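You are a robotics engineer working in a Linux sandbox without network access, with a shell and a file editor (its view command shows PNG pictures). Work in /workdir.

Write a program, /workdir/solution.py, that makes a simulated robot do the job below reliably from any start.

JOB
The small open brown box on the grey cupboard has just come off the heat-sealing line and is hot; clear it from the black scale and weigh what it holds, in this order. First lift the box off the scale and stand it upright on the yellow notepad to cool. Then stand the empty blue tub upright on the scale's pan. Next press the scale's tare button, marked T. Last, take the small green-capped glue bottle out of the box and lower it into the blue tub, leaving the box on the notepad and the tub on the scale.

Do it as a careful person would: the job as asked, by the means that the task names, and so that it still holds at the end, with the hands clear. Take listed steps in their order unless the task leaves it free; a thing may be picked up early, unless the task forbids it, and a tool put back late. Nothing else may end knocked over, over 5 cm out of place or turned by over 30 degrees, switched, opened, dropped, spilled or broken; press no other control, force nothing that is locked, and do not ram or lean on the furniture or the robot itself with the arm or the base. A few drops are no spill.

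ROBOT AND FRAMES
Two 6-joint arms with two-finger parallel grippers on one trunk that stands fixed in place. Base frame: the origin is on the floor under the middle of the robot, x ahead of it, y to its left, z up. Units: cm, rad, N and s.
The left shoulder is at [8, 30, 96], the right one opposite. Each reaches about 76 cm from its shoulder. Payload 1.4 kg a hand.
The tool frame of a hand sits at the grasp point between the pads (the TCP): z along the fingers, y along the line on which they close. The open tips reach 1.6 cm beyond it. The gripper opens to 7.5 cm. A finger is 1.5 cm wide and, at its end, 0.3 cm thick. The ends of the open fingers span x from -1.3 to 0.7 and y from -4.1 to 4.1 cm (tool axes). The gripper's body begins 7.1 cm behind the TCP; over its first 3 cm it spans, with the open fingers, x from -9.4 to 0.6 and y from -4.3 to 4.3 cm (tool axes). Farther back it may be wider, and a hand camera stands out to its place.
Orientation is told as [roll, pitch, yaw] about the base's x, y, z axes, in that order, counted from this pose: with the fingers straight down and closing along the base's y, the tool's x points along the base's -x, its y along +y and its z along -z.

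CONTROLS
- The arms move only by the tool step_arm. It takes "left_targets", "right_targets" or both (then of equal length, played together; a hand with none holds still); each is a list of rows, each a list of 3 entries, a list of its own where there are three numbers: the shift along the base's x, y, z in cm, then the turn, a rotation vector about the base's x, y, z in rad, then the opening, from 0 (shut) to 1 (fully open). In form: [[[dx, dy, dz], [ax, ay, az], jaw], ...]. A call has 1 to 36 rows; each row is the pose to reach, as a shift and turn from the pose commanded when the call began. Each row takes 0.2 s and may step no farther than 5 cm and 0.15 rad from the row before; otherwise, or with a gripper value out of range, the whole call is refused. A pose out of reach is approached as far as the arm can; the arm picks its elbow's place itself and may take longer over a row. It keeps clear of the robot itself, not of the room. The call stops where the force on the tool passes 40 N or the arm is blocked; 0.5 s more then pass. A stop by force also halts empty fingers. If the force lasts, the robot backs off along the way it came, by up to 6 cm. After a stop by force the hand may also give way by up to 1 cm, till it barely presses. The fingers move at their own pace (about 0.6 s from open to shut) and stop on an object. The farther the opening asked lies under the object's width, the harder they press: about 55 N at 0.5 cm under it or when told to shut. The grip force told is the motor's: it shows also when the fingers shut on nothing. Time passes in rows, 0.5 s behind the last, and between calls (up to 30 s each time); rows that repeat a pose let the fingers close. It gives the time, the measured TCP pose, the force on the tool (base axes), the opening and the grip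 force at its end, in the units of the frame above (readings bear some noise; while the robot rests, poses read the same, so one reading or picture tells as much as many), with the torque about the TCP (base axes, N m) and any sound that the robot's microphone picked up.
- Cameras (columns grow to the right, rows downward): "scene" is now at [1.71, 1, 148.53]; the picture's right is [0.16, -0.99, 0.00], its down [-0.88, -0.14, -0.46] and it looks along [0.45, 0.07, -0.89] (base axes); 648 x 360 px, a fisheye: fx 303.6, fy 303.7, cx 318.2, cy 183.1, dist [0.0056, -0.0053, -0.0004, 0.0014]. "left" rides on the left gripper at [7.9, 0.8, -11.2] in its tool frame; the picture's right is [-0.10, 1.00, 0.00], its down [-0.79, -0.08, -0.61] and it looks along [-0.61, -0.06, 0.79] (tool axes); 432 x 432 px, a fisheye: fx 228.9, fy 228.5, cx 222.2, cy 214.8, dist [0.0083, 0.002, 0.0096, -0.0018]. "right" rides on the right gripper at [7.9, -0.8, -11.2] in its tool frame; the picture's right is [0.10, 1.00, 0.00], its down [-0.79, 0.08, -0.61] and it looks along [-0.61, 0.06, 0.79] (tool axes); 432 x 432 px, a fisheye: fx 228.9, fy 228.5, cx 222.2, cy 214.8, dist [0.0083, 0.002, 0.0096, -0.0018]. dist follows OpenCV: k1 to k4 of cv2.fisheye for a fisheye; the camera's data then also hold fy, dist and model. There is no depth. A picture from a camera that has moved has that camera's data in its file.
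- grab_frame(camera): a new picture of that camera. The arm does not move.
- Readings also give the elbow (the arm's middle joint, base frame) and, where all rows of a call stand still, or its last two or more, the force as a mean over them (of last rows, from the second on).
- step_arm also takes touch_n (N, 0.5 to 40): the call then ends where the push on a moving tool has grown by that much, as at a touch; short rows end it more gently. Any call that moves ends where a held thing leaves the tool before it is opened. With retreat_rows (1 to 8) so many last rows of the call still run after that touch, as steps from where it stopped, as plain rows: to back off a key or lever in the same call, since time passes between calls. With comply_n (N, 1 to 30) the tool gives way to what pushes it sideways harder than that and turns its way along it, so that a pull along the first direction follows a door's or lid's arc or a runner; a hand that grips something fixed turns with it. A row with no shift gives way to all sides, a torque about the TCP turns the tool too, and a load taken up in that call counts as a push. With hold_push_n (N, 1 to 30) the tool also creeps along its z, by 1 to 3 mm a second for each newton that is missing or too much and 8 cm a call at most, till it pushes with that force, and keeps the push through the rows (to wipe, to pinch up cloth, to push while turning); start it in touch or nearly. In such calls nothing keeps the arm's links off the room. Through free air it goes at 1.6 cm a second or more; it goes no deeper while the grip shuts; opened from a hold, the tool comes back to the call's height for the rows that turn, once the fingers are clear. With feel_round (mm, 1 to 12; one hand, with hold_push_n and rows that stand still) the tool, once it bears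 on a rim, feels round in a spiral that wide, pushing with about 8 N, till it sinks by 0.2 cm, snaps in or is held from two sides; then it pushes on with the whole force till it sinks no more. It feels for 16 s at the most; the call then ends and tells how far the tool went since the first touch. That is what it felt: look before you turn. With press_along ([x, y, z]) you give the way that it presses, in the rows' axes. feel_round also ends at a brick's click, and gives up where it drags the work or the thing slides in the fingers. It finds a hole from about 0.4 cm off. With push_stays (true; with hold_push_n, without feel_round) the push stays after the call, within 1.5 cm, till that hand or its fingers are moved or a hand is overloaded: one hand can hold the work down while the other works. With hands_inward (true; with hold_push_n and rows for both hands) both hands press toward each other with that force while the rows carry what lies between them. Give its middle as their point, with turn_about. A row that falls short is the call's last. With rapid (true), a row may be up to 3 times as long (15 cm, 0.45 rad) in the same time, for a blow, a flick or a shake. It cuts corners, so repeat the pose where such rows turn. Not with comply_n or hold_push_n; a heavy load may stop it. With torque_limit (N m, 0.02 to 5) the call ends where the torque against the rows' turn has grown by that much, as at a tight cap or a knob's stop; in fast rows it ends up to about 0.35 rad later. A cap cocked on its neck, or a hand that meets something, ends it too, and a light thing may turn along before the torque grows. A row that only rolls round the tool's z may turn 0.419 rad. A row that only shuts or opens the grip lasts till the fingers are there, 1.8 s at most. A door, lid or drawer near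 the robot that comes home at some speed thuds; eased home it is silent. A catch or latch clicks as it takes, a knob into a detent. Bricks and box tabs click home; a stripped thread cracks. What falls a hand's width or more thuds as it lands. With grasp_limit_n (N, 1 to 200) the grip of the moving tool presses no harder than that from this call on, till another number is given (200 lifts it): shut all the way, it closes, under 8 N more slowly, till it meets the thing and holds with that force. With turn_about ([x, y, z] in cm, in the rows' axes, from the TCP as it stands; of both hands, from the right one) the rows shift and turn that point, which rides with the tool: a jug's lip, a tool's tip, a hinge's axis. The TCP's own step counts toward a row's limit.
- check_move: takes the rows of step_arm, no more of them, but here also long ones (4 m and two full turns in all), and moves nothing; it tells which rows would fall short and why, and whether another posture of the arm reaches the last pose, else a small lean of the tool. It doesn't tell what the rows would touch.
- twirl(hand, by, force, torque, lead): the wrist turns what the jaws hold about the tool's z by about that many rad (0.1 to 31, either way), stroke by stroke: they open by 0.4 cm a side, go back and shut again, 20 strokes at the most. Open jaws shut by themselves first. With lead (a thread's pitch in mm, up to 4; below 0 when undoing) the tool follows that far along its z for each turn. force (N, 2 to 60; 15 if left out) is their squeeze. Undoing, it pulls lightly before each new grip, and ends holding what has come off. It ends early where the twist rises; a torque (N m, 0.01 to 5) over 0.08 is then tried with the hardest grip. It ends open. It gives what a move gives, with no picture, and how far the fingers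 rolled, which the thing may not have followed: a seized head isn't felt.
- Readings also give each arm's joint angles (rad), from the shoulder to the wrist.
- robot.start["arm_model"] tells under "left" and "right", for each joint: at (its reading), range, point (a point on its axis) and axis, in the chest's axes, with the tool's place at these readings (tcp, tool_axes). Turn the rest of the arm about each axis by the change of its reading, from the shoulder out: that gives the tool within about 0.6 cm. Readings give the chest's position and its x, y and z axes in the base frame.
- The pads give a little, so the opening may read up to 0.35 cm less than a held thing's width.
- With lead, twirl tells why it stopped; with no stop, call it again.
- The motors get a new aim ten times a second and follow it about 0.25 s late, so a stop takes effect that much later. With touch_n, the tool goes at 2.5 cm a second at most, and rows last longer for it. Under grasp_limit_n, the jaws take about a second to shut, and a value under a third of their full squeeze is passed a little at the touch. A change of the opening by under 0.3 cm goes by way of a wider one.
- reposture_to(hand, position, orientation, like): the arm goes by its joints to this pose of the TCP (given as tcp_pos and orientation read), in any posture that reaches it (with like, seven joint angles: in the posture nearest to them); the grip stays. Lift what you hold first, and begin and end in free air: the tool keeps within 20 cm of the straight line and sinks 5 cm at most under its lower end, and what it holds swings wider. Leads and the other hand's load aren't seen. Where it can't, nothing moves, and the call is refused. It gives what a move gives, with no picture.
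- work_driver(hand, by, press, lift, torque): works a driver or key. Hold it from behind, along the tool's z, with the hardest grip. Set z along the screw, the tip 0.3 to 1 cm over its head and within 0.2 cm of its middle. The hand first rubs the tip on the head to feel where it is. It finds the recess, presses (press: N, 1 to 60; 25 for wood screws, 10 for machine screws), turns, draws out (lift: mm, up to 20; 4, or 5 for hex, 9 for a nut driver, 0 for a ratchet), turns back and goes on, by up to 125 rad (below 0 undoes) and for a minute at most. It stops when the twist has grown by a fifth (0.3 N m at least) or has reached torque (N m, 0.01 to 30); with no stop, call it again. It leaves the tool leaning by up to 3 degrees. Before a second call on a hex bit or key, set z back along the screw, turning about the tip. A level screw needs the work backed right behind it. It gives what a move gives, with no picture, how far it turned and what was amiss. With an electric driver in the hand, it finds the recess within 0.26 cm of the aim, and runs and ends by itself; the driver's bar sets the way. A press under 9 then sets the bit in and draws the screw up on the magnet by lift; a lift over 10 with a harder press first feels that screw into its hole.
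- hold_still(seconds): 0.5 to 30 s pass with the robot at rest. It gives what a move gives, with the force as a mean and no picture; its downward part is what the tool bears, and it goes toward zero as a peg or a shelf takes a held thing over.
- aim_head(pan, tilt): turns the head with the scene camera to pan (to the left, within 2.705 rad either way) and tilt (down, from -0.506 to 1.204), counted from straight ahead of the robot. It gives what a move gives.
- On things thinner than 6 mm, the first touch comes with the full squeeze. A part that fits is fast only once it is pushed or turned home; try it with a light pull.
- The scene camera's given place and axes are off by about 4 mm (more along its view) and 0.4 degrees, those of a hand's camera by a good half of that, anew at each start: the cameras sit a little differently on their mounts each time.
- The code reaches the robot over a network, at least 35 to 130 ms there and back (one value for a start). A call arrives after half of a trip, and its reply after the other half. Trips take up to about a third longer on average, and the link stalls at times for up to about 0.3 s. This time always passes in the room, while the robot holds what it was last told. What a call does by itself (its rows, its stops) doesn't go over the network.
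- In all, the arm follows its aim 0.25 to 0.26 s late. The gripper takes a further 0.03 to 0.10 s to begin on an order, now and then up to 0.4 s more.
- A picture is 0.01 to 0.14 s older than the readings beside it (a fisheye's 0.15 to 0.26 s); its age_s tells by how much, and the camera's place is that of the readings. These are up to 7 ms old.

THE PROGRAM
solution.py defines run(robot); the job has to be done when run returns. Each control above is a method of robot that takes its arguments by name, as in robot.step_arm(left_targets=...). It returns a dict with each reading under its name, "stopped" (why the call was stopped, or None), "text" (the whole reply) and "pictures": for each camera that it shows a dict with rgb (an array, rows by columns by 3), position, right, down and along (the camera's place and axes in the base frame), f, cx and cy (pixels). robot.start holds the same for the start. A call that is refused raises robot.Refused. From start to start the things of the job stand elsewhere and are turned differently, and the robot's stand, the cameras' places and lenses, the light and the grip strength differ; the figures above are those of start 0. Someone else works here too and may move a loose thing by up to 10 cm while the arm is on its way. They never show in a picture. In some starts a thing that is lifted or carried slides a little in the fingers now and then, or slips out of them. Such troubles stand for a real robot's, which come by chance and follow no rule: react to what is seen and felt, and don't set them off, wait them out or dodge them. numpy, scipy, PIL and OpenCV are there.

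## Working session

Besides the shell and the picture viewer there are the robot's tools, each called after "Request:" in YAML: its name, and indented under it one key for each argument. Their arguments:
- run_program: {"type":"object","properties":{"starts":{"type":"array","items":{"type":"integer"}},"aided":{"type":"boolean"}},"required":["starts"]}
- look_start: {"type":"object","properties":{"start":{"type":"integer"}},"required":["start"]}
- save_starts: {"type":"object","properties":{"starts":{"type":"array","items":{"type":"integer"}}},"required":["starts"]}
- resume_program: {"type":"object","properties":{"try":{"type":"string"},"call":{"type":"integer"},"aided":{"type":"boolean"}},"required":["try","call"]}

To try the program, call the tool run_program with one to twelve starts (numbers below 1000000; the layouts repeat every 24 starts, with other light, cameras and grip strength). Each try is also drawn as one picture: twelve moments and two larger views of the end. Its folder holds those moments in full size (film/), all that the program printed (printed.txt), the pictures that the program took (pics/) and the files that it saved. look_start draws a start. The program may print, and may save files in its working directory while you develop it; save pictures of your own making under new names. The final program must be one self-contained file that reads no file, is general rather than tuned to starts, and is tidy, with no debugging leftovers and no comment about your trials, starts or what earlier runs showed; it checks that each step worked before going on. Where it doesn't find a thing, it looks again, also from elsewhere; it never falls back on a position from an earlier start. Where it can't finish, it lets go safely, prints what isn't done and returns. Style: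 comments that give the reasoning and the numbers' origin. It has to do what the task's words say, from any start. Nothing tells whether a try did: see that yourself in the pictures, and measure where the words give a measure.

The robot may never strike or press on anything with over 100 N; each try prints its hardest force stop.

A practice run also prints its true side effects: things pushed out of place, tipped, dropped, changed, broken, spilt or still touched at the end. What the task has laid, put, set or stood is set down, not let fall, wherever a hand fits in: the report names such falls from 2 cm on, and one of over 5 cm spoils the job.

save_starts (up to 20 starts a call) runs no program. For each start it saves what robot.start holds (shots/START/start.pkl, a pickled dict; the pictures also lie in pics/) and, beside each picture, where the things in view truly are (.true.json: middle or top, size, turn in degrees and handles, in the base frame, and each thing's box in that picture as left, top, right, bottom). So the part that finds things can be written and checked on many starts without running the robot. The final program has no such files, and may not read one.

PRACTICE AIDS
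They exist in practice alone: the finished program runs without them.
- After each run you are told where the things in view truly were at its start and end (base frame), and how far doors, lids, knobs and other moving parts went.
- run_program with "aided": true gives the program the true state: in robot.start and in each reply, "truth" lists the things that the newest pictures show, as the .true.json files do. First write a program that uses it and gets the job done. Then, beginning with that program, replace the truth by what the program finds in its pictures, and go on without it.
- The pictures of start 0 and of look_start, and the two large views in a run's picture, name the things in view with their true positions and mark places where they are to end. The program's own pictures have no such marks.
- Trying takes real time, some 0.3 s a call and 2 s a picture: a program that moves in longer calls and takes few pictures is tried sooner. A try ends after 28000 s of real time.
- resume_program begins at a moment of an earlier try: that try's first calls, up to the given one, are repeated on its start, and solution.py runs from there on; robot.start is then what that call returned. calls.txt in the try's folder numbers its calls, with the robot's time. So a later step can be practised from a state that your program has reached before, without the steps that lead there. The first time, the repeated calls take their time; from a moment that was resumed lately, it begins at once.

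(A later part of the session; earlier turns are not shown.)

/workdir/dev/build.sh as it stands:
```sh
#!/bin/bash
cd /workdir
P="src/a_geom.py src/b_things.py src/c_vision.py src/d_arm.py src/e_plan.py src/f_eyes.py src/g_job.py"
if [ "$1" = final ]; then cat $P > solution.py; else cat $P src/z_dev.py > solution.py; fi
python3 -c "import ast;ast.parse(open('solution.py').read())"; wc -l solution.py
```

```bash
cd /workdir; cat src/e_plan.py src/z_dev.py; cat dev/sum.sh; dev/build.sh
```

```text
# ------------------------------------------------------------------ planning
# A world is a dict of the things' poses. A grip is the tool's pose in the thing's frame.

ROOM = 0.4                  # least planned distance of the hand from anything; looks are good to 0.2
WAY_ROOM = 3.3              # and what hand and load should keep from things on a level stretch
RELAY_PRICE = 6.0           # setting a thing down on the way, against the prices of strain
Way = namedtuple("Way", "price poses")
Grips = namedtuple("Grips", "poses gaps prices")
Move = namedtuple("Move", "price arm grip gap goal")


def clearance(world, points, skip=()):
    """Least distance of each set of points from the cupboard's top and the things."""
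    least = points[..., 2].min(-1) - TABLE
    for name, at in world.items():
        if name not in skip:
            least = np.minimum(least, gap_to(name, put(inv(at), points)).min(-1))
    return least


def margin_on(support, support_at, name, at):
    """How far a thing's foot stays inside the notepad or the scale's pan."""
    feet = put(inv(support_at) @ at, FEET[name])
    if support == "scale":
        return -outside(feet - [PAN_MIDDLE, 0, 0], PAN_SIZE).max(-1)
    return -outside(feet, PAD_SIZE[:2]).max(-1)


def holder_of(world, at):
    """The container that the bottle's foot is in at this pose, if any."""
    for name in CONTAINERS.keys() & world.keys():
        c, local = CONTAINERS[name], (inv(world[name]) @ at)[:3, 3]
        if outside(local, c.rim) < 0 and -2.5 < local[2] < c.height:
            return name
    return None


def wall_grips(name):
    """Pinches of a container's wall from above, the fingers leaning along the wall.

    Box and tub are wider than the jaws. The flatter the fingers lie, the farther the arm reaches,
    but the less deep the inner one gets behind the wall that it has to pass over.
    """
    c, found = CONTAINERS[name], []
    points = np.vstack([hand_points(c.pinch), hand_points(c.wall + 2 * ROOM + 0.1)])
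    for axis in (0, 1):
        slant = np.arctan((c.rim[axis] - c.foot[axis]) / 2 / c.height)
        for out in (np.eye(3)[axis], -np.eye(3)[axis]):
            up = UP * np.cos(slant) + out * np.sin(slant)
            rim = out * (c.rim[axis] - c.wall) / 2 + UP * c.height
            for ahead in (np.cross(out, UP), np.cross(UP, out)):
                for pitch in rad(np.arange(40, 81, 4)):
                    z = ahead * np.sin(pitch) - up * np.cos(pitch)
                    x = -ahead * np.cos(pitch) - up * np.sin(pitch)
                    for along in np.arange(0.5, 2.2 - c.rim[1 - axis] / 2, -1.0):
                        depths = np.arange(2.0, -0.3, -0.2)
                        grips = pose(rim + ahead * along - up * depths[:, None], np.array([x, np.cross(z, x), z]).T)
                        free = gap_to(name, put(grips, points)).min(-1) > ROOM
                        if free.any():
                            k = np.argmax(free)
                            lever = np.hypot(along, c.rim[axis] / 2)
                            shallow = 0.9 * (2.0 - depths[k]) ** 2 + 8 * max(0.6 - depths[k], 0)
                            found.append((grips[k], c.pinch, shallow + 0.15 * lever))
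    return Grips(*map(np.array, zip(*found)))


def cap_grips(world):
    """Grips of the standing bottle's cap, each with the bite and opening that leave most room."""
    pitch, yaw = [a.ravel() for a in np.meshgrid(rad(np.arange(44, 73, 4)), rad(np.arange(0, 360, 10)))]
    axes = leaning(pitch, yaw)
    axes = axes[(axes[:, :, 2] @ world["bottle"][:3, :3].T)[:, 0] > -0.05]
    best = Grips(np.zeros((len(axes), 4, 4)), np.zeros(len(axes)), np.full(len(axes), np.inf))
    for bite in (1.9, 1.6, 1.3, 1.05):
        # The fingers' lower edge crosses the cap's axis that far down, 1 cm short of the tips.
        grips = pose(UP * (BOTTLE_HEIGHT - bite) - axes @ [0.7, 0, 0.5], axes)
        for gap in (3.4, 3.8, 4.2, 5.0):
            room = clearance(world, put(world["bottle"] @ grips, hand_points(gap)), ("bottle",))
            room = np.minimum(room, (gap - CAP_WIDTH) / 2)
            prices = np.where(room > 0.15, 4 * np.maximum(0.9 - room, 0) ** 2 + 3 * (1.9 - bite) ** 2, np.inf)
            better = prices < best.prices
            best.poses[better], best.gaps[better], best.prices[better] = grips[better], gap, prices[better]
    return only(best, np.isfinite(best.prices))


def only(grips, which):
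    return Grips(*(part[which] for part in grips))


WALL_GRIPS = {name: wall_grips(name) for name in CONTAINERS}


def free_grips(world, name):
    """The grips of a thing for which its surroundings leave room."""
    if name == "bottle":
        return cap_grips(world)
    grips = WALL_GRIPS[name]
    room = clearance(world, put(world[name] @ grips.poses, hand_points(CONTAINERS[name].pinch)), (name,))
    return only(grips._replace(prices=grips.prices + 2 * np.maximum(0.9 - room, 0)), room > ROOM)


def way_out(arm, at, grips, holder=None, share=1.0):
    """Tool poses with the thing lifted that share of the way free of where it stands.

    holder is (name, pose) of the container that it stands in. Rising costs reach, so the bottle is
    also drawn back as far as the walls allow and, if that is not enough, tipped toward the arm.
    """
    if holder is None:
        return shifted(at @ grips, 2.0 * share * UP)
    c, frame = CONTAINERS[holder[0]], holder[1]
    foot, tools = (inv(frame) @ at)[..., :3, 3], inv(frame) @ at @ grips
    back = -unit(tools[..., :3, 2] * [1, 1, 0])
    room = c.foot / 2 - c.wall - BOTTLE_WIDTH / 2 - 1.2 - foot[..., :2] * np.sign(back[..., :2])
    way = np.clip((room / np.maximum(np.abs(back[..., :2]), 1e-6)).min(-1), 0, 3.2)
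    shift = back * way[..., None] + UP * (c.height + 1.4 - foot[..., 2:])
    # Each degree of tipping shortens the span by about 0.45 cm.
    tip = rad(np.clip((arm.posture(frame @ shifted(tools, shift)).span - 48.5) / 0.45, 0, 26))
    pivot = (foot + share * shift) * [1, 1, 0] + UP * c.height
    axes = turn(np.cross(UP, back) * share * tip[..., None])
    return frame @ pose(pivot, axes) @ shifted(tools, share * shift - pivot)


def visit_prices(arm, places, grips, holder=None):
    """[place, grip]: the strain of standing a thing there, or of taking it from there."""
    at = places[:, None]
    if holder:
        holder = (holder[0], np.broadcast_to(holder[1], places.shape)[:, None])
    return np.maximum(arm.strain(at @ grips), arm.strain(way_out(arm, at, grips, holder)))


def spread_over(at, xs, ys, z, yaws):
    x, y, yaw = [a.ravel() for a in np.meshgrid(xs, ys, yaws)]
    return standing(*at[:3, 3], yaw_of(at)) @ standing(x, y, z, yaw)


TURNS = rad(np.arange(0, 360, 10))
HALF_TURN = standing(0, 0, 0, np.pi)


def in_tub(tub):
    """Places for the bottle along the tub's middle line, and their prices."""
    places = spread_over(tub, [0, -1.4, 1.4, -2.7, 2.7], [0], TUB.floor, TURNS)
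    return places, 0.12 * norm(places[:, :2, 3] - tub[:2, 3], axis=1) ** 2


def on_pan(scale):
    return spread_over(scale, [PAN_MIDDLE], [0], SCALE_SIZE[2], TURNS[:18])


def on_pad(pad, least):
    """Places for the box on the notepad, with their margins to its edge."""
    places = spread_over(pad, np.arange(-12, 12.1, 1.2), np.arange(-7.2, 7.3, 1.2), PAD_SIZE[2], TURNS[:18])
    margins = margin_on("pad", pad, "box", places)
    return places[margins > least], margins[margins > least]


def bottle_prices(arms, world, boxes, tubs):
    """[box, tub]: what the bottle's move would cost with box and tub standing so."""
    inside = inv(world["box"]) @ world["bottle"]
    if holder_of(world, world["bottle"]) != "box" or lean_of(inside) > rad(8):
        return np.zeros((len(boxes), len(tubs)))
    # The grips face along the box's +x, so each box is looked at from its nearer end.
    box = standing(0, 0, TABLE)
    grips = cap_grips({"box": box, "bottle": box @ pose([0, 0, BOX.floor])})
    boxes = np.where(boxes[:, :1, :1] < 0, boxes @ HALF_TURN, boxes)
    best, take, give = np.inf, np.inf, np.inf
    for arm in arms:
        taking = grips.prices + visit_prices(arm, shifted(boxes, BOX.floor * UP), grips.poses, ("box", boxes))
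        giving = np.array([(visit_prices(arm, places, grips.poses, ("tub", tub)) + prices[:, None]).min(0)
                           for tub in tubs for places, prices in [in_tub(tub)]])
        best = np.minimum(best, (taking[:, None] + giving[None]).min(2))
        take, give = np.minimum(take, taking.min(1)), np.minimum(give, giving.min(1))
    return np.minimum(best, take[:, None] + np.minimum(give, 5.0) + RELAY_PRICE)


def goals_for(arms, world, name):
    """Where a thing may end, with prices that take the later steps into account."""
    if name == "bottle":
        return in_tub(world["tub"])
    if name == "tub":
        places = on_pan(world["scale"])
        prices = (np.minimum(bottle_prices(arms, world, world["box"][None], places)[0], 20)
                  + np.maximum(1.3 - margin_on("scale", world["scale"], name, places), 0))
    else:
        places, margins = on_pad(world["pad"], 1.0)
        prices = (0.25 * np.maximum(4.0 - margins, 0) ** 2
                  + 0.1 * norm(places[:, :2, 3] - world["pad"][:2, 3], axis=1)
                  + np.minimum(bottle_prices(arms, world, places, on_pan(world["scale"])[::3]).min(1), 30))
    return np.vstack([places, places @ HALF_TURN]), np.tile(prices, 2)


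def bare_spots(world, name, yaws, room):
    """Places on the cupboard between scale and notepad, well back from its front edge."""
    scale, pad = world["scale"][:3, 3], world["pad"][:3, 3]
    xs, ys = scale[0] + np.arange(-8, 12, 2.0), np.arange(min(pad[1], scale[1]) - 6, max(pad[1], scale[1]) + 16, 2.0)
    places = spread_over(standing(0, 0, TABLE), xs, ys, 0, yaws)
    feet = put(places, FEET[name]) + 0.3 * UP
    free = np.all([gap_to(other, put(inv(at), feet * [1, 1, 0] + UP * at[2, 3])).min(-1) > room
                   for other, at in world.items() if other not in (name, "bottle")], axis=0)
    return places[free & (feet[..., 0].min(1) > scale[0] - SCALE_SIZE[0] / 2)]


def relays_for(arms, world, name, goals):
    """Places where a thing can wait for a new grip, priced by the move that is left from there."""
    if name == "bottle":
        on_paper = spread_over(world["pad"], np.arange(-12, 12.1, 2.0), np.arange(-8, 8.1, 2.0), PAD_SIZE[2], [0])
        places = np.vstack([bare_spots(world, name, [0], 2.5), pose(on_paper[:, :3, 3])])
        others = {other: world[other] for other in CONTAINERS}
        room = clearance(others, put(shifted(places, 6 * UP), FEET[name]))
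        # Should it topple, it had better not do so near the cupboard's front edge.
        front = np.maximum(world["scale"][0, 3] - 3 - places[:, 0, 3], 0)
        keep = (room > 4) & (front < 7)
        places, extra = places[keep], (0.25 * np.maximum(7 - room, 0) + 0.15 * front)[keep]
        grips, holder = cap_grips({"bottle": standing(0, 0, TABLE)}), ("tub", world["tub"])
    else:
        places = bare_spots(world, name, TURNS[:18], 1.5)
        extra = np.full(len(places), 2.0)
        if name == "box":
            # A hot box waits where it is anyway, or on the paper, rather than on the bare top.
            turned = spread_over(world["scale"], PAN_MIDDLE + np.array([-1.0, 0]), [-1.5, 0, 1.5], SCALE_SIZE[2], TURNS[:18])
            turned = turned[margin_on("scale", world["scale"], name, turned) > -1.0]
            on_paper, margins = on_pad(world["pad"], -2.0)
            places = np.vstack([places, turned, on_paper])
            extra = np.r_[extra + 2, np.zeros(len(turned)), 0.3 * np.maximum(1.5 - margins, 0) ** 2]
        grips, holder = only(WALL_GRIPS[name], WALL_GRIPS[name].prices < 2.0), None
    onward = np.full(len(places), np.inf)
    worth = np.argsort(goals[1])[:600]
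    for arm in arms:
        rest = grips.prices + (visit_prices(arm, goals[0][worth], grips.poses, holder) + goals[1][worth, None]).min(0)
        usable = np.isfinite(rest)
        if usable.any() and len(places):
            onward = np.minimum(onward, (visit_prices(arm, places, grips.poses[usable]) + rest[usable]).min(1))
    prices = onward + extra + RELAY_PRICE
    places, prices = places[np.isfinite(prices)], prices[np.isfinite(prices)]
    yaws = TURNS if name == "bottle" else TURNS[::18]
    return (places[:, None] @ standing(0, 0, 0, yaws)).reshape(-1, 4, 4), np.repeat(prices, len(yaws))


def holder_at(world, name, at):
    holder = holder_of(world, at) if name == "bottle" else None
    return holder and (holder, world[holder])


def support_of(world, name, at):
    """The thing that something would stand in or on, or None for the bare cupboard."""
    under = [other for other, size in (("pad", PAD_SIZE), ("scale", SCALE_SIZE))
             if outside((inv(world[other]) @ at)[:3, 3], size[:2]) < 0]
    return (holder_at(world, name, at) or under or [None])[0]


def homeward(arm, at):
    return unit((arm.axle - at[:3, 3]) * [1, 1, 0])


def free_way(arm, world, start, end, gap, load=np.zeros((0, 3)), skip=()):
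    """The best arch in reach from start to end, or None.

    A moving arm sags by up to 2 cm, so level stretches that leave less than WAY_ROOM are dear,
    while rising and sinking beside a thing is not. Drawing in toward the shoulder buys height.
    """
    points = np.vstack([hand_points(gap)[::3], load[::2]])
    least = min(0.6, *(clearance(world, put(np.array([start, end]), points), skip) - 0.15))

    def length(a, b):
        return 0.03 * norm((a - b)[:3, 3])

    def price(a, b):
        path = dense([a, b], 1.5)
        if not np.isfinite(arm.strain(path[1:], SPAN_MOST)).all():
            return np.inf
        spots = put(path, points)
        room, level = clearance(world, spots, skip), norm(np.diff(spots[..., :2], axis=0), axis=-1).max(1)
        tight = np.maximum(WAY_ROOM - (room[1:] + room[:-1]) / 2, 0)
        return 0.1 * tight ** 2 @ level + length(a, b) if room.min() > least else np.inf

    steps = sorted({(rise, draw) for rise in (0, 1.5, 3, 5, 8, 12) for draw in (0, 0.4 * rise, 0.4 * rise + 6)})
    ups, downs = ([shifted(at, rise * UP + draw * homeward(arm, at)) for rise, draw in steps] for at in (start, end))
    legs = np.add.outer([0] + [price(start, up) for up in ups[1:]], [price(down, end) for down in downs])
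    bounds, best = legs + [[length(up, down) for down in downs] for up in ups], Way(np.inf, None)
    for i, k in zip(*np.unravel_index(np.argsort(bounds, axis=None), bounds.shape)):
        if bounds[i, k] >= best.price:
            break
        way = Way(legs[i, k] + price(ups[i], downs[k]), [ups[i]] * bool(i) + [downs[k]] * bool(k) + [end])
        best = way if way.price < best.price else best
    return best if best.poses else None


def riders(world, name):
    """A thing and what it holds."""
    return (name, "bottle") if "bottle" in world and holder_of(world, world["bottle"]) == name else (name,)


def carrying_way(arm, world, name, start, grip, goal):
    """From the tool pose start to just over the goal, with the thing in hand."""
    skip = riders(world, name)
    if clearance(world, put(goal @ grip, hand_points(4.0)), skip) < 0.2:
        return None
    end = way_out(arm, goal, grip, holder_at(world, name, goal))
    return free_way(arm, world, start, end, 3.0, put(inv(grip), SKINS[name]), skip)


def plan_move(arms, world, name, takers, grip=None):
    """The cheapest move of a thing toward its goal by one of the takers; grip is given once it is held."""
    goals, held = goals_for(arms, world, name), grip is not None
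    start, source = world[name], holder_at(world, name, world[name])
    grips = Grips(grip[None], np.zeros(1), np.zeros(1)) if held else free_grips(world, name)
    best = Move(np.inf, None, None, None, None)

    def try_places(places, prices, holder=None):
        nonlocal best
        for arm in takers:
            taking = grips.prices + (0 if held else visit_prices(arm, start[None], grips.poses, source)[0])
            usable = only(grips._replace(prices=taking), np.isfinite(taking))
            if not len(usable.poses) or not len(places):
                continue
            totals, found = usable.prices + prices[:, None] + visit_prices(arm, places, usable.poses, holder), 0
            for k in np.argsort(totals.min(1))[:16]:
                g = np.argmin(totals[k])
                if totals[k, g] >= best.price or found == 3:
                    break
                lifted = start @ grip if held else way_out(arm, start, usable.poses[g], source)
                way = carrying_way(arm, world, name, lifted, usable.poses[g], places[k])
                found += bool(way)
                if way and totals[k, g] + way.price < best.price:
                    best = Move(totals[k, g] + way.price, arm, usable.poses[g], usable.gaps[g], places[k])

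    try_places(*goals, ("tub", world["tub"]) if name == "bottle" else None)
    if best.price > goals[1].min() + RELAY_PRICE:
        try_places(*relays_for(arms, world, name, goals))
    return best if best.arm else None


def plan_press(arms, world):
    """The arm, and its tool's pose in the scale's frame, for a steep fingertip on the T key."""
    pitch, yaw = [a.ravel() for a in np.meshgrid(rad(np.arange(20, 61, 5)), rad(np.arange(-60, 61, 10)))]
    axes = leaning(pitch, yaw)
    grips = pose(BUTTON - axes @ FINGERTIP, axes)
    tools = world["scale"] @ grips
    room = clearance(world, put(tools, hand_points(0.0)), ("scale",))
    prices = np.array([arm.strain(shifted(tools, 3 * UP)) for arm in arms])
    prices += (pitch - rad(30)) ** 2 + 0.3 * yaw ** 2 + np.maximum(3 - room, 0) ** 2
    side, k = np.unravel_index(np.argmin(prices), prices.shape)
    return arms[side], grips[k]


# ---- development only
import pickle, traceback, time, io, contextlib


class Recorder:
    def __init__(self, robot):
        self.robot, self.start, self.Refused, self.log = robot, robot.start, robot.Refused, [("start", {}, robot.start)]
        self.truth, self.last, self.looks, self.bias = {}, robot.start, [], None

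    def __getattr__(self, name):
        def call(**arguments):
            reply = getattr(self.robot, name)(**arguments)
            self.log.append((name, arguments, reply))
            if name == "grab_frame":
                self.truth.update({t["name"]: t for t in reply.get("truth", [])})
            else:
                self.last = reply
            if reply.get("stopped"):
                print("   call", len(self.log) - 1, "stopped:", reply["stopped"])
            for key in reply:
                if key == "heard" and reply[key]:
                    print("   call", len(self.log) - 1, key, reply[key])
            return reply
        return call


TRUE_NAMES = {"box": "small open box", "tub": "blue tub", "pad": "notepad", "scale": "kitchen scale", "bottle": "lid"}
MIDDLES = {"box": 6.1, "tub": 4.4, "pad": .4, "scale": .9, "bottle": 9.9}


def trace(self, scene, arm):
    r = self.robot
    out = "#%d %s" % (len(r.log) - 1, arm.name[0] if arm else "-")
    if arm:
        hand = scene.hands[arm.name]
        c = change_between(hand.prior, hand.at)
        out += " dh%.1f/%.1f" % (norm(c[:3]), np.degrees(norm(c[3:])))
    for name in THINGS:
        if name in scene.scores:
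            t = r.truth.get(TRUE_NAMES[name])
            e = t and put(self.world[name], np.array([[0, 0, MIDDLES[name]]]))[0] - t["centre"]
            if t and name == "scale" and r.bias is None:
                r.bias = e
            e = t and e - (0 if r.bias is None else r.bias)
            score = scene.scores[name]
            if name in self.missed or getattr(self, "meant", [0])[0] == name or (t and norm(e) > 0.7) or score[:, 0] @ (score[:, 1] - .7) < -2:
                out += " %s%s[%s]" % (name[:3], "!" if name in self.missed else "" if name in self.seen else "?",
                                      ",".join("%d:%d" % (n, 100 * s) for n, s in score))
                if t:
                    out += "(%.1f %.1f %.1f%s)" % (*e, " tilt%d" % t["tilt"] if t.get("tilt") else "")
    if arm:
        out += " lag%s" % change_between(arm.aimed, arm.read)[:3].round(1)
        if getattr(self, "meant", None):
            c = change_between(self.world[self.meant[0]] @ self.meant[1].grip, arm.at())
            out += " off%s/%.0f" % (np.array([c[:3] @ unit(arm.at()[:3, 2] * [1, 1, 0]), c[:3] @ arm.at()[:3, 1], c[2]]).round(2), np.degrees(norm(c[3:])))
    if self.held:
        at = self.world[self.held.name]
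        slid = scene.bodies[self.held.name].at
        out += " HELD z%.2f lean%.1f gap%.2f slid%.1f/%.0f" % (at[2, 3], np.degrees(lean_of(at)), self.held.arm.gap, norm(slid[:3, 3]), np.degrees(norm(turn_of(slid[:3, :3]))))
    r.truth = {}
    r.looks.append((len(r.log) - 1, scene.before))
    print(out)
    if hasattr(type(r.robot), "draw"):
        r.robot.draw(self, scene, len(r.log) - 1)


def say(self, m, name):
    p = self.world[name] @ m.grip
    self.meant = name, m
    print("PLAN %s %s > %s gap %.1f pitch %.0f yaw %.0f grip %s span %.1f/%.1f price %.1f" % (
        name, m.arm.name, m.goal[:3, 3].round(1), m.gap, np.degrees(np.arccos(-p[2, 2])), np.degrees(np.arctan2(p[1, 2], p[0, 2])),
        m.grip[:3, 3].round(1), m.arm.posture(p).span, m.arm.posture(m.goal @ m.grip)[0], m.price))


job_look, job_plan, job_mount = Job.look, Job.plan, mount_of


def traced_look(self, arm=None):
    scene = job_look(self, arm)
    trace(self, scene, arm)
    return scene


def traced_plan(self, name, takers):
    move = job_plan(self, name, takers)
    if len(takers) == 1:
        say(self, move, name)
    return move


def mount_of(arm, picture):
    out = job_mount(arm, picture)
    if out is None:
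        print("NO MOUNT")
    return out


Job.look, Job.plan = traced_look, traced_plan
scene_init = Scene.__init__


def kept_init(self, arms, world, pictures, grey, held):
    self.before = ([dict(vars(a)) for a in arms], dict(world), list(pictures), dict(grey), held and (held.arm.name, *held[1:]))
    scene_init(self, arms, world, pictures, grey, held)


Scene.__init__ = kept_init
real_run = run


def run(robot):
    recorder = Recorder(robot)
    if hasattr(type(robot), "draw"):
        return real_run(recorder)
    text, began = io.StringIO(), time.time()
    with contextlib.redirect_stdout(text):
        try:
            real_run(recorder)
        except Exception:
            print("CRASH", traceback.format_exc())
    text.write("real %.0f s, own %.0f s\n" % (time.time() - began, time.process_time()))
    open("trace.txt", "w").write(text.getvalue())
    for name, arguments, reply in recorder.log:
        reply.pop("text", None) if not reply.get("stopped") else None
    pickle.dump((recorder.log, recorder.looks), open("log.pkl", "wb"))
#!/bin/bash
# sum.sh RUN : plans and setbacks of every start
for d in /workdir/runs/$1_start*; do echo -n "== ${d##*start}: "; awk '/^#/{c=$1} /slid/{split($NF,a,"[d/]"); if(a[2]>0.6||a[3]>4) print c,$NF} !/^#|lower|press|width|click|real/{print c, $0}' $d/trace.txt | sed -e 's/ grip \[[^]]*\]//; s/ span.*//; s/ yaw [-0-9]*//; s/PLAN //; s/ > \[[^]]*\]//; s/ gap /g/; s/ pitch /p/; s/ left/ L/; s/ right/ R/; s/Setback/SB/' | cut -c1-150 | paste -sd'|' ; done
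1692 solution.py
```

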